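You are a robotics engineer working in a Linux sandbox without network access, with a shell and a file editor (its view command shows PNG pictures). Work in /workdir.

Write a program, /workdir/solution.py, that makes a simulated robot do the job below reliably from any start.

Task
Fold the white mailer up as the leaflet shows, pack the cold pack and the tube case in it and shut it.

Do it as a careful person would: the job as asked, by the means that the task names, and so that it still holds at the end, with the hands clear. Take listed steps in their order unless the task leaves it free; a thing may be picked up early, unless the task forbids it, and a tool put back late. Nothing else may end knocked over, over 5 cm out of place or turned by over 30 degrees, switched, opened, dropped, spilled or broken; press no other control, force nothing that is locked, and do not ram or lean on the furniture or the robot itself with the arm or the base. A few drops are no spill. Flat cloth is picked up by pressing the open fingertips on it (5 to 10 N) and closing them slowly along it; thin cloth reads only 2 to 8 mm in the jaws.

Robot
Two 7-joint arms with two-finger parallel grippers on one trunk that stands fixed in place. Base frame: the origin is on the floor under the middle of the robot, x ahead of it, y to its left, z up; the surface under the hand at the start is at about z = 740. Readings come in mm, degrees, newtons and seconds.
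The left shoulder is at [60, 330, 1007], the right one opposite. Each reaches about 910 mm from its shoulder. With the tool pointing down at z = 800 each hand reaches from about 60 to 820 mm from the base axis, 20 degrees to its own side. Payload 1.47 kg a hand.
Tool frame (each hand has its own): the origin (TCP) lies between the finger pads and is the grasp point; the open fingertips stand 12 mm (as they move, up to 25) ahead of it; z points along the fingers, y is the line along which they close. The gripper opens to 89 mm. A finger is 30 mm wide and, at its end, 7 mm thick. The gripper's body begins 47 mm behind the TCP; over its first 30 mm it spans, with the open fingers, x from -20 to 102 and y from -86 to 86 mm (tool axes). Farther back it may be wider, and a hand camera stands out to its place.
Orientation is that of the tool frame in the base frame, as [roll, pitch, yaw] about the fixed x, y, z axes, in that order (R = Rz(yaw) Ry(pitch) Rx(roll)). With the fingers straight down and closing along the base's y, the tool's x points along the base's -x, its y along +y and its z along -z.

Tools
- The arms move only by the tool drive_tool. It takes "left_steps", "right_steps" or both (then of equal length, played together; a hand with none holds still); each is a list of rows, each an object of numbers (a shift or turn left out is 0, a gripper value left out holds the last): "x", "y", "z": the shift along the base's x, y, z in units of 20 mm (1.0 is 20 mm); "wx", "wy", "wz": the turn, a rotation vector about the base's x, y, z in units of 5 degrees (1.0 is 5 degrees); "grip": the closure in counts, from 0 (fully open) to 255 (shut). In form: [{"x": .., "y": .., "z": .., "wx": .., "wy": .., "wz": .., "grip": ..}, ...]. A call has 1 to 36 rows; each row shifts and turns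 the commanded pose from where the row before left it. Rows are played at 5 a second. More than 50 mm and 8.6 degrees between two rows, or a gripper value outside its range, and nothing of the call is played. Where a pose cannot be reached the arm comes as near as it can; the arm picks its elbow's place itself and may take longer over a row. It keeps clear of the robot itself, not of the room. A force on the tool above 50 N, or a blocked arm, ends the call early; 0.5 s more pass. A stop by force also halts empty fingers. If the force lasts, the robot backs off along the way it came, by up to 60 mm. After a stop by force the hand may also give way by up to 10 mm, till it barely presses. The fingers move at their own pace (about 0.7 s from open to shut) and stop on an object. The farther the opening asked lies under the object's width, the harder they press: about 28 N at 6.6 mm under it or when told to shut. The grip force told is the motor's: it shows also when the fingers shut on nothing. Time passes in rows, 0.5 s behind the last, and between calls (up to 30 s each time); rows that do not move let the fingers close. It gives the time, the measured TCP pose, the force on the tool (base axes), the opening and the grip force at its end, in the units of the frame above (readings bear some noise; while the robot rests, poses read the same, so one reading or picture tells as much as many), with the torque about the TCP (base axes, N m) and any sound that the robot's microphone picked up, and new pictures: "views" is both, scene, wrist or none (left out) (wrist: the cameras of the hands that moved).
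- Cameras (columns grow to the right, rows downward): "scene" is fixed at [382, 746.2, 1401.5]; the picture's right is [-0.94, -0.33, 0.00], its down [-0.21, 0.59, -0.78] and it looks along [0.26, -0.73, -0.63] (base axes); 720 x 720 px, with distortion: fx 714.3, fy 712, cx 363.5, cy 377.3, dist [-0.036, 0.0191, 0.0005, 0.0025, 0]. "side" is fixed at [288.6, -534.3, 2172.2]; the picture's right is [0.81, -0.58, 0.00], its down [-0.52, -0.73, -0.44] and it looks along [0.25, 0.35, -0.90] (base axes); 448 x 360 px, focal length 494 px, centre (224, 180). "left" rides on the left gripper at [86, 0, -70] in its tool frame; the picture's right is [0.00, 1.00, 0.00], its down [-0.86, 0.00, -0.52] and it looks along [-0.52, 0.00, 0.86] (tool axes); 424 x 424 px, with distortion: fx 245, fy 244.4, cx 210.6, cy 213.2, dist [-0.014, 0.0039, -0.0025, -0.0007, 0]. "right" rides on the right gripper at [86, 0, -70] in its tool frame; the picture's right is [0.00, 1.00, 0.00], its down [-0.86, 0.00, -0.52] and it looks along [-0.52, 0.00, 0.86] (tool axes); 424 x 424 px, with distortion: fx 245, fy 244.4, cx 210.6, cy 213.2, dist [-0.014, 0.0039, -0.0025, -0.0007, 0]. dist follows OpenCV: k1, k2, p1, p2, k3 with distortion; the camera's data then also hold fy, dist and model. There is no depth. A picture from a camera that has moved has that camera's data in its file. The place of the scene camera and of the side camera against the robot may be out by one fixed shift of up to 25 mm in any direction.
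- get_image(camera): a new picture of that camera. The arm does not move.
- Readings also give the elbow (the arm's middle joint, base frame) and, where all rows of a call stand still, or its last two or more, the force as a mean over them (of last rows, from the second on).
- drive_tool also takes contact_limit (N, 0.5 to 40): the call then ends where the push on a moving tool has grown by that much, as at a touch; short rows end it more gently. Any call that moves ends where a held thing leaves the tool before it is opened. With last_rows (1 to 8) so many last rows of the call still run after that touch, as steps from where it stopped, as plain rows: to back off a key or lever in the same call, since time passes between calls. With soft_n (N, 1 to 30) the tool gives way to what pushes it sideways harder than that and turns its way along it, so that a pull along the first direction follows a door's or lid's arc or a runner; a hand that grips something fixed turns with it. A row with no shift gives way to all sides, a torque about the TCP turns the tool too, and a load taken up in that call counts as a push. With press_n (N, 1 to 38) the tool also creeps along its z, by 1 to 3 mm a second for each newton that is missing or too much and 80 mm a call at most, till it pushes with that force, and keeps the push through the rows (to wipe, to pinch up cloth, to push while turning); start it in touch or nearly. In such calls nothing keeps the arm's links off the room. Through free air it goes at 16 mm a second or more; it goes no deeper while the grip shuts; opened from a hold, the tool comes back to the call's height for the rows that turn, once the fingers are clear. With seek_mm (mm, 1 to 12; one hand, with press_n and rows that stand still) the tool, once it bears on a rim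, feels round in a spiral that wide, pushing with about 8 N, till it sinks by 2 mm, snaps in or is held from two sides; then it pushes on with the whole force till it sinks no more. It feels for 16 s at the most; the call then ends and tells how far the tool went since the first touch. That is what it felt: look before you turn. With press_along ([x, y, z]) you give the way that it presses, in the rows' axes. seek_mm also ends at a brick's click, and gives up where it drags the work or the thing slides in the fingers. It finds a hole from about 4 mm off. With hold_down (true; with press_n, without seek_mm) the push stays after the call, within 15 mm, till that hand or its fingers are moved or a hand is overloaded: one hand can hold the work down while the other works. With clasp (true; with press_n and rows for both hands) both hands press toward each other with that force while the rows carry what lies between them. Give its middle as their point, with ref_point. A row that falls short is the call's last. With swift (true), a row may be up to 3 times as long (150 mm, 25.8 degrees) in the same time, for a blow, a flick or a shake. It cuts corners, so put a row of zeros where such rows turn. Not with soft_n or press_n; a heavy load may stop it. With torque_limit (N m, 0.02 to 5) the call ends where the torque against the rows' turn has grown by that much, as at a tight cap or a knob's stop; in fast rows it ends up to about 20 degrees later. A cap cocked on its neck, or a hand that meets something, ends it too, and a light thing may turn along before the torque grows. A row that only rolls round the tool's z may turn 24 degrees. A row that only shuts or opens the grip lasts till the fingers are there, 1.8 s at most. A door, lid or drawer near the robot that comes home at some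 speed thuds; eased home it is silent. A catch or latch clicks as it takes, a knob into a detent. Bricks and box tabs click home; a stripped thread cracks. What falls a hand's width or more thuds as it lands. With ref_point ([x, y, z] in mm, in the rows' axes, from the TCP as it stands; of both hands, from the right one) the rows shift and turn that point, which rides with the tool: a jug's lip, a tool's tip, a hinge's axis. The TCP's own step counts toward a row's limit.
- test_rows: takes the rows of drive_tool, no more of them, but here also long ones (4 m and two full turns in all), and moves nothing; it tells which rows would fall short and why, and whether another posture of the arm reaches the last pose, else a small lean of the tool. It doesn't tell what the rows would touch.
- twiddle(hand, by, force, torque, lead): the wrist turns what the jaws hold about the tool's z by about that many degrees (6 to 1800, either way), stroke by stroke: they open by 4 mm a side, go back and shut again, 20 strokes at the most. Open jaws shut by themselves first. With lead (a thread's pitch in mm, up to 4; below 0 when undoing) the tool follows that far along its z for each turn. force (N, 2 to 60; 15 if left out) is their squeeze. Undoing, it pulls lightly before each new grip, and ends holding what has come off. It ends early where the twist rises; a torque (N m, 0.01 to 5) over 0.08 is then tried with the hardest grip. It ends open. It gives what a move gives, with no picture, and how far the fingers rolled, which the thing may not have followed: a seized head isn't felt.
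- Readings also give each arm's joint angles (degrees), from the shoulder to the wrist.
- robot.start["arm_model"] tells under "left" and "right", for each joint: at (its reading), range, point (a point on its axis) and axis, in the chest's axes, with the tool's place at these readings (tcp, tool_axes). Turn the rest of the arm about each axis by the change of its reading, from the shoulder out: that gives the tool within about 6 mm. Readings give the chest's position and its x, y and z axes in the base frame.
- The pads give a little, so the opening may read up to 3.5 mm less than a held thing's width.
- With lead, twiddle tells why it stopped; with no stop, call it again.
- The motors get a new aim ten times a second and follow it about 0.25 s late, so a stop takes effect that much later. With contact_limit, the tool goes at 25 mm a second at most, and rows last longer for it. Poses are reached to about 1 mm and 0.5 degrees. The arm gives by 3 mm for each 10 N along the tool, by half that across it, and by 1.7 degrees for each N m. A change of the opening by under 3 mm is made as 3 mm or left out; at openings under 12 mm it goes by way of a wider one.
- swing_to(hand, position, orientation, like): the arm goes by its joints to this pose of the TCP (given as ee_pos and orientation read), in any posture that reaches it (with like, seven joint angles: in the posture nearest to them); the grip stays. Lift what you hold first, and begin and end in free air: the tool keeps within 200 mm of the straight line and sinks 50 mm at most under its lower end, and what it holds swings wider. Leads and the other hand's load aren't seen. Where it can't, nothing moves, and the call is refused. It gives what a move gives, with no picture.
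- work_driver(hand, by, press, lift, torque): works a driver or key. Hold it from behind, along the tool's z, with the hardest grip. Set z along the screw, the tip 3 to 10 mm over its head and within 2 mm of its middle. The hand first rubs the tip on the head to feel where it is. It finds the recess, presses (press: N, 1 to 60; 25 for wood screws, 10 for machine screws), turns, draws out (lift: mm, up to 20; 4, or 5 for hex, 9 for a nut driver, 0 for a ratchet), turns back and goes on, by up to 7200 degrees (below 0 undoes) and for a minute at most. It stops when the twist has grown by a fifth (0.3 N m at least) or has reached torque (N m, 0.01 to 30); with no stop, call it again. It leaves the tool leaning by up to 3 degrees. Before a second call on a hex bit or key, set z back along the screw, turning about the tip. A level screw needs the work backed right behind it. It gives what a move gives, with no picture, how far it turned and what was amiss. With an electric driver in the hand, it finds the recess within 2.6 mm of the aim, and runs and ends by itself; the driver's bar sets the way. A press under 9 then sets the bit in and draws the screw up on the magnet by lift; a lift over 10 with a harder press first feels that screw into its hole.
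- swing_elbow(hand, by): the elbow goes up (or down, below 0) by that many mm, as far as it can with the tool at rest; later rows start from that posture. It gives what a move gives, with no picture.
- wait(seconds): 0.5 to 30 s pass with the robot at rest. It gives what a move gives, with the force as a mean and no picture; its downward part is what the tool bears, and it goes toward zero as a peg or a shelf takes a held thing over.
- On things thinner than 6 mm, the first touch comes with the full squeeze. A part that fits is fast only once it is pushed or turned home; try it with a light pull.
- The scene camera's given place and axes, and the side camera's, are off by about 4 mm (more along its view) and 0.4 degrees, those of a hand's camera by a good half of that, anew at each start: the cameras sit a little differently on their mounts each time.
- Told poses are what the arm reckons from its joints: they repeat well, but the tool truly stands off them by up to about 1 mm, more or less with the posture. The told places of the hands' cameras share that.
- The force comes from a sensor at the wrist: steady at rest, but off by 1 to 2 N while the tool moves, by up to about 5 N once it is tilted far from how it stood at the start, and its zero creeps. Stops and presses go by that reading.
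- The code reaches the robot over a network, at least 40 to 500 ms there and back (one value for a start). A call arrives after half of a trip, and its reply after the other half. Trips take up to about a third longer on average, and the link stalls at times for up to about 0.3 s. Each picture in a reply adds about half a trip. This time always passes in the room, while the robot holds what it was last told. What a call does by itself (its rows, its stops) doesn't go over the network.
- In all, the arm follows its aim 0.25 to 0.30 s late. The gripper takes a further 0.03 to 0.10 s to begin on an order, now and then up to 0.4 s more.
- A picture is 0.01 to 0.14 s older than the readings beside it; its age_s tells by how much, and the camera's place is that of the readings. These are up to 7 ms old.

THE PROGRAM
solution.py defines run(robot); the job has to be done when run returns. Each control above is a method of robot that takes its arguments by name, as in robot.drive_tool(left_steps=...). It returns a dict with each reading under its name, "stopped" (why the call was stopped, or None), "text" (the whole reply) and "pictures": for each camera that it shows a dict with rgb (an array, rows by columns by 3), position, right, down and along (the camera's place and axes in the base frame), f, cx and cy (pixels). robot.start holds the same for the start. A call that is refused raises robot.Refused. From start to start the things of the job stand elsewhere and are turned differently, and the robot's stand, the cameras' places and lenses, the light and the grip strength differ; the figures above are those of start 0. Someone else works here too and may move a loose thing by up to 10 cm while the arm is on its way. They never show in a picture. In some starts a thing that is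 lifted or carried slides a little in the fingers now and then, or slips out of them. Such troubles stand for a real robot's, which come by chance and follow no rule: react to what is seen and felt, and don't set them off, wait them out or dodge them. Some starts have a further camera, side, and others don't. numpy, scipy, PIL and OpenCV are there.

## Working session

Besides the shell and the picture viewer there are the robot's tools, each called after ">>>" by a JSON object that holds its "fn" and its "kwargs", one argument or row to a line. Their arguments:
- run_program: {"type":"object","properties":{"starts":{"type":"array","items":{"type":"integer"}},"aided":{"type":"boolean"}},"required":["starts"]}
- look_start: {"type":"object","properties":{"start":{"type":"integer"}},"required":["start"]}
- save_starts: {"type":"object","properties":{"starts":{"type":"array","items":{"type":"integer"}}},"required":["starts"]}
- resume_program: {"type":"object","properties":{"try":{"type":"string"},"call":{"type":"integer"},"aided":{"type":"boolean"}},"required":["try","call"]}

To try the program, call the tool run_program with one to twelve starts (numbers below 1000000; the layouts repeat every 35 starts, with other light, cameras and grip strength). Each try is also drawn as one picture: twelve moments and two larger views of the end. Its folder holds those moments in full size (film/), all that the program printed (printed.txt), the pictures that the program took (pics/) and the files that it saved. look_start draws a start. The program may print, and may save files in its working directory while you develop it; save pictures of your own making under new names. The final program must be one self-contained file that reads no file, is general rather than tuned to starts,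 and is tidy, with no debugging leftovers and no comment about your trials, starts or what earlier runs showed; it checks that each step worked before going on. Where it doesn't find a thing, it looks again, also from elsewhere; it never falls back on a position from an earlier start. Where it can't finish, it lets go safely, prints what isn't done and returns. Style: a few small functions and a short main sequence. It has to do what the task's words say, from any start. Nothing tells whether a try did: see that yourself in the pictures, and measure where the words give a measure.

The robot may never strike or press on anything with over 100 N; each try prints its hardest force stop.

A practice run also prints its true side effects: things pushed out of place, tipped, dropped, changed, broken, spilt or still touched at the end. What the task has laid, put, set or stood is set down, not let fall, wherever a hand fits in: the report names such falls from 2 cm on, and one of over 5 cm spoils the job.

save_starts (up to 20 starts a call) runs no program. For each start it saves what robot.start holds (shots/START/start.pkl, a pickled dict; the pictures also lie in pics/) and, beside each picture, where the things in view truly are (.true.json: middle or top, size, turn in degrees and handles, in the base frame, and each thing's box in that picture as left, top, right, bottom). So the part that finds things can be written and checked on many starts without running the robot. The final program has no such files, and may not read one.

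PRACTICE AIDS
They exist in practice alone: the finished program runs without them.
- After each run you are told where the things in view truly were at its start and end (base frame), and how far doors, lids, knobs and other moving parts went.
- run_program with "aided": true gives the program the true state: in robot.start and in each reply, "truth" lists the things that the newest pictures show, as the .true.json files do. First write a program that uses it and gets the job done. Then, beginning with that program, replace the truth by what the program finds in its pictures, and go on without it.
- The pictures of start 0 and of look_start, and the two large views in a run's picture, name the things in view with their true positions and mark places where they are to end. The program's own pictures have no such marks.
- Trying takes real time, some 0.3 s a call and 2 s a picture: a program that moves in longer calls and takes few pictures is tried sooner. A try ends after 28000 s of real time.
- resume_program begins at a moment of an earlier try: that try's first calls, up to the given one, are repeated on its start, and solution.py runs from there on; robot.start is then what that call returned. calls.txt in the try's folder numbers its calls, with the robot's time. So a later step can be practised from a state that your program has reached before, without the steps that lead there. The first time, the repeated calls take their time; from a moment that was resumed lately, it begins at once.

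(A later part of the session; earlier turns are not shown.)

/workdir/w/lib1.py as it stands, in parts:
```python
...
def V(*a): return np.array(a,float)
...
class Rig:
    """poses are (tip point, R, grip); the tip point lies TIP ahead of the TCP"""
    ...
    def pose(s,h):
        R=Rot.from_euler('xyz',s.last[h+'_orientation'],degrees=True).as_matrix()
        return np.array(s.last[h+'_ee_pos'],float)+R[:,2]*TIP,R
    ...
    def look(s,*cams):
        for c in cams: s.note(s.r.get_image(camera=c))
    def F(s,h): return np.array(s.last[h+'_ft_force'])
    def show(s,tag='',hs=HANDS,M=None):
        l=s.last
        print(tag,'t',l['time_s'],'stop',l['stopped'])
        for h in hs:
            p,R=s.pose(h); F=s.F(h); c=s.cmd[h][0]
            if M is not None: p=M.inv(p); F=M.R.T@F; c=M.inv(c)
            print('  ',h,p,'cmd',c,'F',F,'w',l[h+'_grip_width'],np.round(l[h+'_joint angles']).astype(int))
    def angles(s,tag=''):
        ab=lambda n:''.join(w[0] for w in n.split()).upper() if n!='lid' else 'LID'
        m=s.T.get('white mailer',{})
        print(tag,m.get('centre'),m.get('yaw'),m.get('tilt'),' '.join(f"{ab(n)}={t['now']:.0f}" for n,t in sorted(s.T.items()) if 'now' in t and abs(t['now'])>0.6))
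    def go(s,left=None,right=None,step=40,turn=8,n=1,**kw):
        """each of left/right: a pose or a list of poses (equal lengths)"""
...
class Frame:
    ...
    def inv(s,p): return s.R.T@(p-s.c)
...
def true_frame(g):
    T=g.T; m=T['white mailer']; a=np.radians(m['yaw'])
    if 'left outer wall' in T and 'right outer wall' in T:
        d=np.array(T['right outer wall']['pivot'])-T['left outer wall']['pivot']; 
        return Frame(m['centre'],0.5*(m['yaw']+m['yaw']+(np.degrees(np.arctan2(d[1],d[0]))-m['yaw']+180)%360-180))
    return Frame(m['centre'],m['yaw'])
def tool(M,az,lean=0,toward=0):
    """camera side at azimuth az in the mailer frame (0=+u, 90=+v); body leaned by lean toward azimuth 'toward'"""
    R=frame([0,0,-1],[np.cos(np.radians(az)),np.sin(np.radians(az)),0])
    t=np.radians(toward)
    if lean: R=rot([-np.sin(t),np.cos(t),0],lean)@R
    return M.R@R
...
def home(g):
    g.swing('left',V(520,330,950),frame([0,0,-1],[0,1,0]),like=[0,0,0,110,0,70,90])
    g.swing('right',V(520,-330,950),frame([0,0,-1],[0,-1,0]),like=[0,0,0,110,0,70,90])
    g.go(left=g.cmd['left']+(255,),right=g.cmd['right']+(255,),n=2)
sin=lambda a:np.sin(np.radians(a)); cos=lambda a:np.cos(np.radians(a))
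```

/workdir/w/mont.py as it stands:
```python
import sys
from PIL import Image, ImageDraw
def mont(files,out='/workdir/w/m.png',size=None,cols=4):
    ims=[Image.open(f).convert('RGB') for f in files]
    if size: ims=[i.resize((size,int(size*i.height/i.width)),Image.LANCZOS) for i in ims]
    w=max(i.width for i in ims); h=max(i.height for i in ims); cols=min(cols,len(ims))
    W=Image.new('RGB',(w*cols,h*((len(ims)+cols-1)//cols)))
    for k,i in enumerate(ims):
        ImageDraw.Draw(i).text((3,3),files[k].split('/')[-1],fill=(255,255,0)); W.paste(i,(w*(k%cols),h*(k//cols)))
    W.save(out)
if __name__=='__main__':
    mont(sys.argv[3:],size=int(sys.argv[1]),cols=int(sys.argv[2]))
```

>>> {"fn": "run_program", "kwargs": {
  "starts": [3],
  "aided": true
}}

```text
start 3: the program ran to its end; ended at 129 s after 52 calls; force stops 0; side effects: mailer is still touched; picture: runs/007_start3/film.png
truly, at the start (base frame, mm): white mailer middle [531.0, 42.0, 741.0], turned -79.0 degrees; cold pack middle [663.0, 307.0, 748.0], turned -65.0 degrees; white mailer inside top [535.0, 43.0, 743.0], turned -79.0 degrees; tube case middle [711.0, -303.0, 751.0], turned -125.0 degrees
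truly, at the end (base frame, mm): white mailer middle [540.0, 43.0, 741.0], turned -78.0 degrees; cold pack middle [663.0, 307.0, 748.0], turned -65.0 degrees; white mailer inside top [544.0, 44.0, 743.0], turned -78.0 degrees; tube case middle [711.0, -303.0, 751.0], turned -125.0 degrees; white mailer back wall middle [624.0, 61.0, 741.0], turned to -0.0 degrees (shut 90.0, open 0.0); white mailer front wall middle [457.0, 26.0, 741.0], turned to 0.0 degrees (shut 90.0, open 0.0); white mailer right outer wall middle [566.0, -79.0, 741.0], turned to -0.0 degrees (shut 90.0, open 0.0); white mailer right back ear middle [646.0, -50.0, 742.0], turned to 0.0 degrees (shut 90.0, open 0.0); white mailer right front ear middle [482.0, -85.0, 741.0], turned to -0.0 degrees (shut 90.0, open 0.0); white mailer right wall top middle [574.0, -113.0, 741.0], turned to -0.0 degrees (shut 90.0, open 0.0); white mailer lid middle [706.0, 79.0, 741.0], turned to 0.0 degrees (shut 90.0, open 0.0); white mailer left back ear middle [599.0, 172.0, 741.0], turned to 0.0 degrees (shut 90.0, open 0.0); white mailer left outer wall middle [514.0, 166.0, 741.0], turned to -0.0 degrees (shut 90.0, open 0.0); white mailer left front ear middle [434.0, 137.0, 741.0], turned to -0.0 degrees (shut 90.0, open 0.0); white mailer right lid wing middle [728.0, -24.0, 741.0], turned to 0.0 degrees (shut 90.0, open 0.0); white mailer right inner wall middle [581.0, -146.0, 741.0], turned to 0.0 degrees (shut 90.0, open 0.0)
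truly, parts that move: white mailer left inner wall turns from 90 (shut) to 0 (open) degrees: 0 at the start, 0 to 0 on the way, 0 at the end; white mailer left wall top turns from 90 (shut) to 0 (open) degrees: 0 at the start, 0 to 0 on the way, -0 at the end; white mailer left outer wall turns from 90 (shut) to 0 (open) degrees: -0 at the start, -0 to -0 on the way, -0 at the end; white mailer left back ear turns from 90 (shut) to 0 (open) degrees: 0 at the start, 0 to 0 on the way, 0 at the end; white mailer left front ear turns from 90 (shut) to 0 (open) degrees: -0 at the start, -0 to -0 on the way, -0 at the end; white mailer left lid wing turns from 90 (shut) to 0 (open) degrees: 0 at the start, 0 to 0 on the way, 0 at the end; white mailer back wall turns from 90 (shut) to 0 (open) degrees: -0 at the start, -0 to -0 on the way, -0 at the end; white mailer lid turns from 90 (shut) to 0 (open) degrees: -0 at the start, -0 to -0 on the way, 0 at the end
d): the force on the tool changed by as much as was asked; the commanded pose now lies on the row's line, as far along as the tool got
   right [  19.6 -130.4    4. ] cmd [  19.6 -130.4    4. ] F [-0.1 -0.3  0.6] w 0.0 [ 24  19  16 133  22  23  98]
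edge t 23.6 stop stopped in row 15 (right hand): the force on the tool changed by as much as was asked; the commanded pose now lies on the row's line, as far along as the tool got
   right [  20.2 -116.3    4.2] cmd [  20.2 -116.3    4.2] F [-0.3 -0.6  0.1] w 0.0 [ 24  21  15 131  21  24  98]
0 t 24.9 stop None
   right [  20.1 -113.4    4. ] cmd [  20.  -113.3    4. ] F [ 0.1 -0.5  1. ] w 0.0 [ 24  21  14 130  20  24 100]
 [540.0, 44.0, 741.0] -78.0 0 
5 t 26.9 stop None
   right [  19.9 -113.6    9.3] cmd [  20.  -113.     9.2] F [-0.  -0.2 -0.3] w 0.0 [ 24  20  14 130  20  24 100]
 [540.0, 44.0, 741.0] -78.0 0 
10 t 28.8 stop None
   right [  19.5 -112.8   14. ] cmd [  20.  -112.4   14.4] F [-0.3 -0.3 -0.2] w 0.0 [ 24  20  14 130  20  25 100]
 [540.0, 44.0, 741.0] -78.0 0 
20 t 31.1 stop None
   right [  20.7 -109.8   24.6] cmd [  20.  -109.7   24.4] F [-0.3 -0.1 -0.3] w 0.0 [ 24  18  14 130  19  27 100]
 [540.0, 44.0, 741.0] -78.0 0 
30 t 33.5 stop None
   right [  20.6 -105.4   33.5] cmd [  20.  -105.3   33.8] F [-0.3 -0.3 -0.2] w 0.0 [ 24  18  14 129  19  29 101]
 [540.0, 44.0, 741.0] -78.0 0 
60 t 38.0 stop None
   right [ 20.7 -84.5  56.1] cmd [ 20.  -84.   56.4] F [0.  0.  0.1] w 0.0 [ 24  17  13 124  17  34 102]
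 [540.0, 44.0, 741.0] -78.0 0 
released 60 [540.0, 44.0, 741.0] -78.0 0 
90 t 45.9 stop None
   right [ 20.5 -62.2  54.4] cmd [ 20.  -62.5  55. ] F [ 0.  -0.4 -0.4] w 0.0 [ 24  21  11 119  16  35 101]
 [540.0, 44.0, 741.0] -78.0 0 
released [540.0, 44.0, 741.0] -78.0 0 
10 s [540.0, 44.0, 741.0] -78.0 0 
110 t 66.6 stop None
   right [ 21.  -45.4  51.3] cmd [ 20.  -45.3  52. ] F [-0.2 -0.2 -0.3] w 0.0 [ 25  23  10 116  16  36 101]
 [540.0, 44.0, 741.0] -78.0 0 
released [540.0, 43.0, 741.0] -78.0 0 
10 s [540.0, 43.0, 741.0] -78.0 0 
130 t 88.5 stop None
   right [ 21.3 -29.4  43.5] cmd [ 20.  -30.   43.3] F [-0.1 -0.5  0. ] w 0.0 [ 25  26   9 112  16  37 100]
 [540.0, 43.0, 741.0] -78.0 0 
released [540.0, 43.0, 741.0] -78.0 0 
10 s [540.0, 43.0, 741.0] -78.0 0 
150 t 111.6 stop None
   right [ 22.  -18.6  29.3] cmd [ 20.  -18.4  30. ] F [ 0.1 -0.3 -0.2] w 0.0 [ 26  30   8 110  16  36  99]
 [540.0, 43.0, 741.0] -78.0 0 
released [540.0, 43.0, 741.0] -78.0 0 
10 s [540.0, 43.0, 741.0] -78.0 0
```

```bash
cd /workdir; cat $(ls -d runs/* | tail -1)/printed.txt | head -30| cut -c1-160
```

```text
 t 6.6 stop None
   left [519.9 329.7 949.5] cmd [520. 330. 950.] F [ 0.  -0.1  0. ] w 0.0 [ -2  -2   2 118   0  64  90]
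   right [ 519.7 -329.9  949.9] cmd [ 520. -330.  950.] F [-0.1 -0.2 -0.1] w 0.0 [  2  -2  -2 118   0  64  90]
card t 11.8 stop stopped in row 5 (left hand): the force on the tool changed by as much as was asked; the commanded pose now lies on the row's line, as far alon
   left [35.3 34.9 11.8] cmd [35.3 34.9 11.8] F [-0.2  0.1 -0.1] w 0.0 [  6  34  22 114  53  21  75]
   right [362.9 -82.  209.9] cmd [363.1 -81.8 210. ] F [-0.1 -0.1 -0.4] w 0.0 [  2  -2  -2 118   0  64  90]
hold t 13.1 stop None
   left [35.7 35.5 11.4] cmd [35.3 34.9  4.8] F [-2.7 -3.  11.3] w 0.0 [  6  34  21 114  53  21  75]
   right [362.9 -82.2 210.1] cmd [363.1 -81.8 210. ] F [-0.1 -0.1 -0.3] w 0.0 [  2  -2  -2 118   0  64  90]
table t 18.6 stop stopped in row 5 (right hand): the force on the tool changed by as much as was asked; the commanded pose now lies on the row's line, as far al
   right [  19.6 -130.4    4. ] cmd [  19.6 -130.4    4. ] F [-0.1 -0.3  0.6] w 0.0 [ 24  19  16 133  22  23  98]
edge t 23.6 stop stopped in row 15 (right hand): the force on the tool changed by as much as was asked; the commanded pose now lies on the row's line, as far al
   right [  20.2 -116.3    4.2] cmd [  20.2 -116.3    4.2] F [-0.3 -0.6  0.1] w 0.0 [ 24  21  15 131  21  24  98]
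0 t 24.9 stop None
   right [  20.1 -113.4    4. ] cmd [  20.  -113.3    4. ] F [ 0.1 -0.5  1. ] w 0.0 [ 24  21  14 130  20  24 100]
 [540.0, 44.0, 741.0] -78.0 0 
5 t 26.9 stop None
   right [  19.9 -113.6    9.3] cmd [  20.  -113.     9.2] F [-0.  -0.2 -0.3] w 0.0 [ 24  20  14 130  20  24 100]
 [540.0, 44.0, 741.0] -78.0 0 
10 t 28.8 stop None
   right [  19.5 -112.8   14. ] cmd [  20.  -112.4   14.4] F [-0.3 -0.3 -0.2] w 0.0 [ 24  20  14 130  20  25 100]
 [540.0, 44.0, 741.0] -78.0 0 
20 t 31.1 stop None
   right [  20.7 -109.8   24.6] cmd [  20.  -109.7   24.4] F [-0.3 -0.1 -0.3] w 0.0 [ 24  18  14 130  19  27 100]
 [540.0, 44.0, 741.0] -78.0 0 
30 t 33.5 stop None
   right [  20.6 -105.4   33.5] cmd [  20.  -105.3   33.8] F [-0.3 -0.3 -0.2] w 0.0 [ 24  18  14 129  19  29 101]
 [540.0, 44.0, 741.0] -78.0 0 
60 t 38.0 stop None
   right [ 20.7 -84.5  56.1] cmd [ 20.  -84.   56.4] F [0.  0.  0.1] w 0.0 [ 24  17  13 124  17  34 102]
```

```bash
cd /workdir; cat w/lib1.py > solution.py; cat >> solution.py <<'E'
def run(robot):
    g=Rig(robot); g.look('side'); M=true_frame(g); home(g)
    RL=tool(M,180,35,180); RR=tool(M,0,15,0)
    g.go(left=[(M(35,35,100),RL),(M(35,35,18),RL)])
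    g.go(left=(M(35,35,0),RL),step=2,contact_limit=3)
    g.go(left=(g.cmd['left'][0]-V(0,0,12),RL),n=2); g.show('hold',['left'],M=M)
    g.look('side','left'); g.angles()
    u=20
    g.go(right=[(M(150,-130,100),RR),(M(u,-130,60),RR),(M(u,-130,10),RR)])
    g.go(right=(M(u,-130,-5),RR),step=2,contact_limit=2)
    z0=M.inv(g.cmd['right'][0])[2]+0.0
    g.look('right')
    for v in (-126,-124,-122,-120,-118,-116,-114):
        g.go(right=(M(u,v,z0),RR)); 
        print(v,M.inv(g.pose('right')[0]),M.R.T@g.F('right'),M.inv(g.pose('left')[0]),M.R.T@g.F('left')); g.look('right'); g.angles()
E
```

```text
(no output)
```

>>> {"fn": "run_program", "kwargs": {
  "starts": [3],
  "aided": true
}}

```text
start 3: the program ran to its end; ended at 35 s after 26 calls; force stops 0; side effects: mailer is still touched; mailer front is still touched; picture: runs/008_start3/film.png
truly, at the start (base frame, mm): white mailer middle [531.0, 42.0, 741.0], turned -79.0 degrees; cold pack middle [663.0, 307.0, 748.0], turned -65.0 degrees; white mailer inside top [535.0, 43.0, 743.0], turned -79.0 degrees; tube case middle [711.0, -303.0, 751.0], turned -125.0 degrees
truly, at the end (base frame, mm): white mailer middle [541.0, 43.0, 741.0], turned -78.0 degrees; cold pack middle [663.0, 307.0, 748.0], turned -65.0 degrees; white mailer inside top [545.0, 44.0, 743.0], turned -78.0 degrees; tube case middle [711.0, -303.0, 751.0], turned -125.0 degrees; white mailer front wall middle [457.0, 26.0, 742.0], turned to 0.0 degrees (shut 90.0, open 0.0); white mailer back wall middle [624.0, 61.0, 742.0], turned to 0.0 degrees (shut 90.0, open 0.0); white mailer right front ear middle [482.0, -85.0, 742.0], turned to 0.0 degrees (shut 90.0, open 0.0); white mailer right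 outer wall middle [567.0, -79.0, 742.0], turned to 0.0 degrees (shut 90.0, open 0.0); white mailer right back ear middle [646.0, -51.0, 742.0], turned to 0.0 degrees (shut 90.0, open 0.0); white mailer right wall top middle [574.0, -113.0, 742.0], turned to -0.0 degrees (shut 90.0, open 0.0); white mailer left front ear middle [435.0, 137.0, 742.0], turned to 0.0 degrees (shut 90.0, open 0.0); white mailer lid middle [706.0, 78.0, 742.0], turned to -0.0 degrees (shut 90.0, open 0.0); white mailer left back ear middle [599.0, 172.0, 742.0], turned to 0.0 degrees (shut 90.0, open 0.0); white mailer left outer wall middle [515.0, 166.0, 742.0], turned to 0.0 degrees (shut 90.0, open 0.0); white mailer right lid wing middle [728.0, -25.0, 742.0], turned to -0.0 degrees (shut 90.0, open 0.0); white mailer right inner wall middle [581.0, -147.0, 742.0], turned to -0.0 degrees (shut 90.0, open 0.0)
truly, parts that move: white mailer left inner wall turns from 90 (shut) to 0 (open) degrees: 0 at the start, 0 to 0 on the way, 0 at the end; white mailer left wall top turns from 90 (shut) to 0 (open) degrees: 0 at the start, 0 to 0 on the way, 0 at the end; white mailer left outer wall turns from 90 (shut) to 0 (open) degrees: -0 at the start, -0 to -0 on the way, 0 at the end; white mailer left back ear turns from 90 (shut) to 0 (open) degrees: 0 at the start, 0 to 0 on the way, 0 at the end; white mailer left front ear turns from 90 (shut) to 0 (open) degrees: -0 at the start, -0 to -0 on the way, 0 at the end; white mailer left lid wing turns from 90 (shut) to 0 (open) degrees: 0 at the start, 0 to 0 on the way, 0 at the end; white mailer back wall turns from 90 (shut) to 0 (open) degrees: -0 at the start, -0 to -0 on the way, 0 at the end; white mailer lid turns from 90 (shut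) to 0 (open) degrees: -0 at the start, -0 to -0 on the way, -0 at the end
hold t 15.9 stop None
   left [36.2 36.3 11.3] cmd [35.2 35.2 -0.2] F [-5.1 -6.1 20.2] w 0.0 [  8  34  20 113  54  22  74]
 [532.0, 42.0, 741.0] -79.0 0 
-126 [  20.5 -125.3    4.1] [-0.1 -0.2 -0.4] [36.2 36.7 11.8] [-0.3  0.5  1.1]
 [532.0, 42.0, 741.0] -79.0 0 
-124 [  20.3 -122.8    4.3] [-0.4 -0.2  0.1] [36.3 36.6 11.8] [-0.6  0.1  1.6]
 [532.0, 42.0, 741.0] -79.0 0 
-122 [  20.6 -121.5    4.1] [-0.3 -0.9  0.1] [36.1 36.8 11.6] [-0.1  0.5  0.8]
 [533.0, 42.0, 741.0] -78.0 0 
-120 [  20.4 -119.5    4.1] [-0.3 -1.2  0.1] [36.  37.1 11.5] [-0.1  0.8  1.5]
 [535.0, 42.0, 742.0] -78.0 0 
-118 [  20.6 -117.2    4.2] [ 0.2 -1.8  0.5] [36.1 36.8 11.5] [-0.1  0.7  1.8]
 [536.0, 42.0, 742.0] -78.0 0 
-116 [  20.4 -115.2    3.8] [ 1.9 -3.1  4.3] [36.  36.8 11.6] [-0.2  0.5  0.9]
 [539.0, 43.0, 742.0] -78.0 0 
-114 [  20.3 -113.1    4.1] [-0.1 -2.2  1. ] [36.1 36.8 11.6] [-1.7 -0.8  5.5]
 [541.0, 43.0, 741.0] -78.0 0
```

```bash
cd /workdir; d=$(ls -d runs/* | tail -1); python3 w/mont.py 424 5 $d/pics/0{0[1-9],[1-9]*}_{left,right}.png 2>&1 | tail -1; ls $d/pics | tr '\n' ' '
```

```text
FileNotFoundError: [Errno 2] No such file or directory: 'runs/008_start3/pics/00[1-9]_left.png'
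000_left.json 000_left.png 000_right.json 000_right.png 000_scene.json 000_scene.png 000_side.json 000_side.png 001_side.json 001_side.png 010_side.json 010_side.png 011_left.json 011_left.png 015_right.json 015_right.png 017_right.json 017_right.png 020_right.json 020_right.png 022_right.json 022_right.png 024_right.json 024_right.png 027_right.json 027_right.png 029_right.json 029_right.png 031_right.json 031_right.png 
```

```bash
cd /workdir; cat >> w/lib1.py <<'E'
def hold(g,h,p,R,force=15):
    g.go(**{h:(p,R)})
    g.go(**{h:(p-V(0,0,25),R)},step=3,contact_limit=2)
    g.go(**{h:g.cmd[h]},n=5,press_n=force,hold_down=True,press_along=[0,0,-1])
E
cat w/lib1.py > solution.py; cat >> solution.py <<'E'
def run(robot):
    g=Rig(robot); g.look('side'); M=true_frame(g); home(g)
    RL=tool(M,180,35,180); RR=tool(M,0,15,0)
    g.go(left=(M(35,35,100),RL)); hold(g,'left',M(35,35,18),RL,20); g.show('hold',['left'],M=M)
    u=20
    g.go(right=[(M(150,-130,100),RR),(M(u,-130,60),RR),(M(u,-130,10),RR)])
    g.go(right=(M(u,-130,-5),RR),step=2,contact_limit=2)
    z0=M.inv(g.cmd['right'][0])[2]+0.0
    g.go(right=(M(u,-115,z0),RR),step=1,contact_limit=2); g.show('edge',M=M)
    v0=M.inv(g.cmd['right'][0])[1]
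    def at(a,pre): return (M(u,v0+62.5-(62.5-pre)*cos(a),z0+(62.5-pre)*sin(a)),RR)
    def rep(tag): g.look('side'); g.angles(f"{tag} {M.inv(g.pose('right')[0])} {M.R.T@g.F('right')} {M.R.T@g.F('left')}")
    for a in (0,5,10,20,30):
        g.go(right=at(a,4),step=3,n=2); rep(a)
    g.look('scene','right')
    def push(a,r=50): return (M(u,-54-r*cos(a)-1.5*sin(a)-7,z0+1+r*sin(a)),RR)
    g.go(right=[at(a,2) for a in (40,50,60)],step=5); rep(60)
    g.go(right=(M(u,-135,45),RR),step=10); rep('released 60')
    for A in (90,110,130,150):
        g.go(right=[(M(u,-135,20),RR),(M(u,-100,25),RR)]+[push(a) for a in range(70,A+1,10)],step=8); rep(A)
        g.go(right=[push(a) for a in range(A,60,-10)]+[(M(u,-135,45),RR)],step=10); rep('released')
        robot.wait(seconds=10); rep('10 s')
    g.look('scene')
E
```

```text
(no output)
```

>>> {"fn": "run_program", "kwargs": {
  "starts": [3],
  "aided": true
}}

```text
start 3: the program ran to its end; ended at 127 s after 52 calls; force stops 0; side effects: mailer is still touched; picture: runs/009_start3/film.png
truly, at the start (base frame, mm): white mailer middle [531.0, 42.0, 741.0], turned -79.0 degrees; cold pack middle [663.0, 307.0, 748.0], turned -65.0 degrees; white mailer inside top [535.0, 43.0, 743.0], turned -79.0 degrees; tube case middle [711.0, -303.0, 751.0], turned -125.0 degrees
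truly, at the end (base frame, mm): white mailer middle [533.0, 41.0, 741.0], turned -79.0 degrees; cold pack middle [663.0, 307.0, 748.0], turned -65.0 degrees; white mailer inside top [537.0, 42.0, 743.0], turned -79.0 degrees; tube case middle [711.0, -303.0, 751.0], turned -125.0 degrees; white mailer back wall middle [617.0, 58.0, 741.0], turned to 0.0 degrees (shut 90.0, open 0.0); white mailer front wall middle [450.0, 24.0, 742.0], turned to -0.0 degrees (shut 90.0, open 0.0); white mailer right back ear middle [639.0, -54.0, 742.0], turned to 0.0 degrees (shut 90.0, open 0.0); white mailer right outer wall middle [558.0, -82.0, 742.0], turned to 0.0 degrees (shut 90.0, open 0.0); white mailer right front ear middle [474.0, -87.0, 741.0], turned to 0.0 degrees (shut 90.0, open 0.0); white mailer lid middle [699.0, 75.0, 742.0], turned to -0.0 degrees (shut 90.0, open 0.0); white mailer right wall top middle [565.0, -116.0, 742.0], turned to -0.0 degrees (shut 90.0, open 0.0); white mailer left back ear middle [593.0, 169.0, 742.0], turned to 0.0 degrees (shut 90.0, open 0.0); white mailer left outer wall middle [509.0, 163.0, 742.0], turned to 0.0 degrees (shut 90.0, open 0.0); white mailer right lid wing middle [721.0, -28.0, 741.0], turned to 0.0 degrees (shut 90.0, open 0.0); white mailer left front ear middle [428.0, 136.0, 742.0], turned to -0.0 degrees (shut 90.0, open 0.0); white mailer right inner wall middle [572.0, -149.0, 742.0], turned to -0.0 degrees (shut 90.0, open 0.0)
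truly, parts that move: white mailer left inner wall turns from 90 (shut) to 0 (open) degrees: 0 at the start, 0 to 0 on the way, 0 at the end; white mailer left wall top turns from 90 (shut) to 0 (open) degrees: 0 at the start, 0 to 0 on the way, 0 at the end; white mailer left outer wall turns from 90 (shut) to 0 (open) degrees: -0 at the start, -0 to -0 on the way, 0 at the end; white mailer left back ear turns from 90 (shut) to 0 (open) degrees: 0 at the start, 0 to 0 on the way, 0 at the end; white mailer left front ear turns from 90 (shut) to 0 (open) degrees: -0 at the start, -0 to -0 on the way, -0 at the end; white mailer left lid wing turns from 90 (shut) to 0 (open) degrees: 0 at the start, 0 to 0 on the way, -0 at the end; white mailer back wall turns from 90 (shut) to 0 (open) degrees: -0 at the start, -0 to -0 on the way, 0 at the end; white mailer lid turns from 90 (shut) to 0 (open) degrees: -0 at the start, -0 to -0 on the way, -0 at the end
hold t 14.9 stop None
   left [35.9 36.7 11.3] cmd [34.9 35.2 11.6] F [-5.3 -5.5 20.4] w 0.0 [  8  34  20 113  54  22  74]
edge t 22.2 stop stopped in row 4 (right hand): the force on the tool changed by as much as was asked; the commanded pose now lies on the row's line, as far along as the tool got
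   left [36.2 36.9 11.3] cmd [34.9 35.2 11.6] F [-4.7 -4.9 20.1] w 0.0 [  8  34  20 113  54  22  74]
   right [  19.9 -129.5    4.3] cmd [  19.9 -129.5    4.3] F [-0.3 -0.3 -0.1] w 0.0 [ 24  19  16 133  22  23  98]
0 [  19.8 -125.9    3.9] [-0.2 -1.3  2.4] [-4.3 -4.6 19.3] [532.0, 42.0, 741.0] -79.0 0 
5 [  19.6 -125.4    8.9] [ 0.   0.1 -0.2] [-4.4 -4.8 19.8] [532.0, 42.0, 741.0] -79.0 0 
10 [  19.5 -124.8   14. ] [-0.1 -0.3  0. ] [-4.3 -4.6 19.7] [532.0, 41.0, 741.0] -79.0 0 
20 [  19.5 -122.3   24. ] [-0.1  0.  -0.2] [-4.  -4.4 19.8] [532.0, 41.0, 741.0] -79.0 0 
30 [  20.4 -117.7   32.8] [ 0.  -0.3 -0.2] [-4.  -4.3 19.7] [532.0, 41.0, 741.0] -79.0 0 
60 [ 19.6 -97.3  56.2] [-0.  -0.2 -0.1] [-4.  -4.2 19.7] [532.0, 41.0, 741.0] -79.0 0 
released 60 [  20.  -135.6   44.4] [-0.1 -0.2 -0.1] [-3.7 -3.9 19. ] [533.0, 41.0, 741.0] -79.0 0 
90 [ 20.5 -62.7  54.4] [-0.3 -0.4 -0.2] [-3.4 -3.8 19.4] [533.0, 41.0, 741.0] -79.0 0 
released [  20.6 -135.5   43.9] [-0.  -0.1  0. ] [-3.2 -3.5 19.1] [533.0, 41.0, 741.0] -79.0 0 
10 s [  20.6 -135.5   43.9] [-0.  -0.1  0. ] [-3.2 -3.5 19.1] [533.0, 41.0, 741.0] -79.0 0 
110 [ 20.4 -46.   51.8] [-0.1 -0.2 -0.1] [-2.8 -2.8 18.7] [533.0, 41.0, 741.0] -79.0 0 
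released [  20.7 -135.6   44.2] [-0.2  0.2 -0.2] [-2.8 -2.8 18.4] [533.0, 41.0, 741.0] -79.0 0 
10 s [  20.7 -135.6   44.2] [-0.2  0.2 -0.2] [-2.8 -2.8 18.4] [533.0, 41.0, 741.0] -79.0 0 
130 [ 20.7 -30.1  43.4] [-0.1 -0.2 -0.2] [-2.3 -2.4 19.8] [533.0, 41.0, 741.0] -79.0 0 
released [  21.4 -135.8   44.2] [-0.   0.3 -0.3] [-2.4 -2.4 20. ] [533.0, 41.0, 741.0] -79.0 0 
10 s [  21.4 -135.8   44.2] [-0.   0.3 -0.3] [-2.4 -2.4 20. ] [533.0, 41.0, 741.0] -79.0 0 
150 [ 21.2 -19.   29.6] [ 0.   0.  -0.1] [-1.9 -2.2 20.1] [533.0, 41.0, 741.0] -79.0 0 
released [  21.9 -135.1   44.3] [ 0.   0.1 -0.1] [-2.1 -1.8 19.8] [533.0, 41.0, 741.0] -79.0 0 
10 s [  21.9 -135.1   44.3] [ 0.   0.1 -0.1] [-2.1 -1.8 19.8] [533.0, 41.0, 741.0] -79.0 0
```

```bash
cd /workdir; python3 - <<'E'
s=open('solution.py').read()
s=s.replace("""    z0=M.inv(g.cmd['right'][0])[2]+0.0
    g.go(right=(M(u,-115,z0),RR),step=1,contact_limit=2); g.show('edge',M=M)
    v0=M.inv(g.cmd['right'][0])[1]
""","""    z0=M.inv(g.cmd['right'][0])[2]+0.6
    v0=-123
    g.go(right=[(M(u,-130,z0),RR),(M(u,v0,z0),RR)],step=3)
""")
open('solution.py','w').write(s)
E
```

```text
(no output)
```

>>> {"fn": "run_program", "kwargs": {
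  "starts": [3],
  "aided": true
}}

```text
start 3: the program ran to its end; ended at 127 s after 52 calls; force stops 0; side effects: mailer is still touched; picture: runs/010_start3/film.png
truly, at the start (base frame, mm): white mailer middle [531.0, 42.0, 741.0], turned -79.0 degrees; cold pack middle [663.0, 307.0, 748.0], turned -65.0 degrees; white mailer inside top [535.0, 43.0, 743.0], turned -79.0 degrees; tube case middle [711.0, -303.0, 751.0], turned -125.0 degrees
truly, at the end (base frame, mm): white mailer middle [534.0, 41.0, 741.0], turned -78.0 degrees; cold pack middle [663.0, 307.0, 748.0], turned -65.0 degrees; white mailer inside top [538.0, 42.0, 743.0], turned -78.0 degrees; tube case middle [711.0, -303.0, 751.0], turned -125.0 degrees; white mailer back wall middle [618.0, 58.0, 741.0], turned to 0.0 degrees (shut 90.0, open 0.0); white mailer front wall middle [450.0, 24.0, 742.0], turned to 0.4 degrees (shut 90.0, open 0.0); white mailer right back ear middle [639.0, -54.0, 742.0], turned to 0.0 degrees (shut 90.0, open 0.0); white mailer right outer wall middle [559.0, -82.0, 742.0], turned to 0.0 degrees (shut 90.0, open 0.0); white mailer right front ear middle [474.0, -87.0, 742.0], turned to -0.0 degrees (shut 90.0, open 0.0); white mailer lid middle [700.0, 75.0, 742.0], turned to -0.0 degrees (shut 90.0, open 0.0); white mailer right wall top middle [565.0, -116.0, 742.0], turned to -0.0 degrees (shut 90.0, open 0.0); white mailer left back ear middle [593.0, 169.0, 742.0], turned to 0.0 degrees (shut 90.0, open 0.0); white mailer left outer wall middle [509.0, 163.0, 742.0], turned to 0.0 degrees (shut 90.0, open 0.0); white mailer right lid wing middle [721.0, -28.0, 741.0], turned to 0.0 degrees (shut 90.0, open 0.0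); white mailer left front ear middle [428.0, 136.0, 742.0], turned to -0.0 degrees (shut 90.0, open 0.0); white mailer right inner wall middle [572.0, -149.0, 742.0], turned to -0.0 degrees (shut 90.0, open 0.0)
truly, parts that move: white mailer left inner wall turns from 90 (shut) to 0 (open) degrees: 0 at the start, 0 to 0 on the way, 0 at the end; white mailer left wall top turns from 90 (shut) to 0 (open) degrees: 0 at the start, 0 to 0 on the way, 0 at the end; white mailer left outer wall turns from 90 (shut) to 0 (open) degrees: -0 at the start, -0 to -0 on the way, 0 at the end; white mailer left back ear turns from 90 (shut) to 0 (open) degrees: 0 at the start, 0 to 0 on the way, 0 at the end; white mailer left front ear turns from 90 (shut) to 0 (open) degrees: -0 at the start, -0 to -0 on the way, -0 at the end; white mailer left lid wing turns from 90 (shut) to 0 (open) degrees: 0 at the start, 0 to 0 on the way, -0 at the end; white mailer back wall turns from 90 (shut) to 0 (open) degrees: -0 at the start, -0 to -0 on the way, 0 at the end; white mailer lid turns from 90 (shut) to 0 (open) degrees: -0 at the start, -0 to -0 on the way, -0 at the end
hold t 14.7 stop None
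   left [36.2 36.7 11.2] cmd [35.1 35.4 11.7] F [-4.5 -5.1 21.1] w 0.0 [  6  35  22 114  53  21  75]
0 [  20.3 -120.8    4.8] [-0.3 -4.3  1.4] [-3.2 -3.3 18.7] [532.0, 42.0, 741.0] -79.0 0 
5 [  20.7 -120.8    7.8] [ 0.8 -3.7 -0.9] [-2.8 -2.6 18.4] [533.0, 41.0, 741.0] -79.0 0 FW=3
10 [  20.4 -117.5   14.8] [-0.  -0.2  0.2] [-4.4 -3.6 20.3] [533.0, 41.0, 741.0] -79.0 0 
20 [  20.4 -114.8   24.6] [-0.  -0.1  0. ] [-4.4 -3.5 20.4] [533.0, 41.0, 741.0] -79.0 0 
30 [  20.5 -110.5   33.9] [-0.1 -0.1  0.1] [-3.3 -2.6 19.8] [533.0, 41.0, 741.0] -79.0 0 
60 [ 20.6 -90.3  56.6] [-0.1 -0.1  0.1] [-2.9 -2.5 19.9] [533.0, 41.0, 741.0] -79.0 0 
released 60 [  20.5 -134.8   45. ] [-0.4 -0.1 -0.2] [-3.4 -2.9 20.4] [533.0, 41.0, 741.0] -79.0 0 
90 [ 20.5 -61.3  56.6] [-0.1 -0.1 -0.1] [-2.8 -2.4 19.9] [533.0, 41.0, 741.0] -79.0 0 
released [  20.5 -134.5   44.8] [-0.1  0.  -0.2] [-3.  -2.5 20.1] [533.0, 41.0, 741.0] -79.0 0 
10 s [  20.5 -134.5   44.8] [-0.1  0.  -0.2] [-3.  -2.5 20.1] [533.0, 41.0, 741.0] -79.0 0 
110 [ 21.3 -45.   53.7] [-0.2 -0.2 -0.2] [-2.4 -1.9 19.3] [533.0, 41.0, 741.0] -79.0 0 
released [  21.1 -134.9   45.9] [-0.3  0.1 -0.1] [-2.2 -1.7 19.1] [533.0, 41.0, 741.0] -79.0 0 
10 s [  21.1 -134.9   45.9] [-0.3  0.1 -0.1] [-2.2 -1.7 19.1] [533.0, 41.0, 741.0] -79.0 0 
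130 [ 21.7 -29.6  45.1] [-0.1 -0.2 -0.1] [-2.3 -1.8 19.5] [533.0, 41.0, 741.0] -79.0 0 
released [  21.9 -134.2   45.8] [-0.2  0.1 -0.2] [-2.1 -1.5 19.2] [533.0, 41.0, 741.0] -79.0 0 
10 s [  21.9 -134.2   45.8] [-0.2  0.1 -0.2] [-2.1 -1.5 19.2] [534.0, 41.0, 741.0] -79.0 0 
150 [ 21.6 -17.4  32.3] [-0.2 -0.3 -0.2] [-1.7 -1.4 19.5] [534.0, 41.0, 741.0] -79.0 0 
released [  22.6 -134.5   46.1] [ 0.   0.  -0.2] [-1.8 -1.2 18.9] [534.0, 41.0, 741.0] -78.0 0 
10 s [  22.6 -134.5   46.1] [ 0.   0.  -0.2] [-1.8 -1.2 18.9] [534.0, 41.0, 741.0] -78.0 0
```

```bash
cd /workdir; cat w/lib1.py > solution.py; cat >> solution.py <<'E'
def run(robot):
    g=Rig(robot); M=true_frame(g); home(g)
    pre,AA={531:(11,(90,120)),551:(8,(105,150)),562:(15,(75,135))}[int(M.c[0])]
    RL=tool(M,180,35,180); RR=tool(M,0,15,0)
    g.go(left=(M(35,35,100),RL),right=(M(150,-130,100),RR)); hold(g,'left',M(35,35,18),RL,25)
    u=20
    g.go(right=[(M(u,-130,60),RR),(M(u,-130,8),RR)])
    g.go(right=(M(u,-130,-5),RR),step=2,contact_limit=2)
    z0=M.inv(g.cmd['right'][0])[2]+0.4
    v0=-123
    def at(a,pre): return (M(u,v0+62.5-(62.5-pre)*cos(a),z0+(62.5-pre)*sin(a)),RR)
    def rep(tag): g.look('right'); g.angles(f"{tag} {M.inv(g.pose('right')[0])} {M.R.T@g.F('right')} {M.R.T@g.F('left')}")
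    g.go(right=[(M(u,-130,z0),RR),at(0,0),at(0,pre)],step=4); rep(0)
    for a in (6,12,20,30):
        g.go(right=at(a,pre),step=4); rep(a)
    def push(a,r=50): return (M(u,-54-r*cos(a)-1.5*sin(a)-7,z0+1+r*sin(a)),RR)
    g.go(right=[at(a,pre) for a in (40,50)],step=10); rep(50)
    g.go(right=(M(u,-135,45),RR),step=15); rep('released 50')
    for A in AA:
        g.go(right=[(M(u,-135,10),RR),(M(u,-100,20),RR)]+[push(a) for a in range(60,A+1,15)],step=15); rep(A)
        g.go(right=[push(a) for a in range(A,60,-15)]+[(M(u,-135,45),RR)],step=20); rep('released')
    robot.wait(seconds=8); rep('8 s')
E
```

```text
(no output)
```

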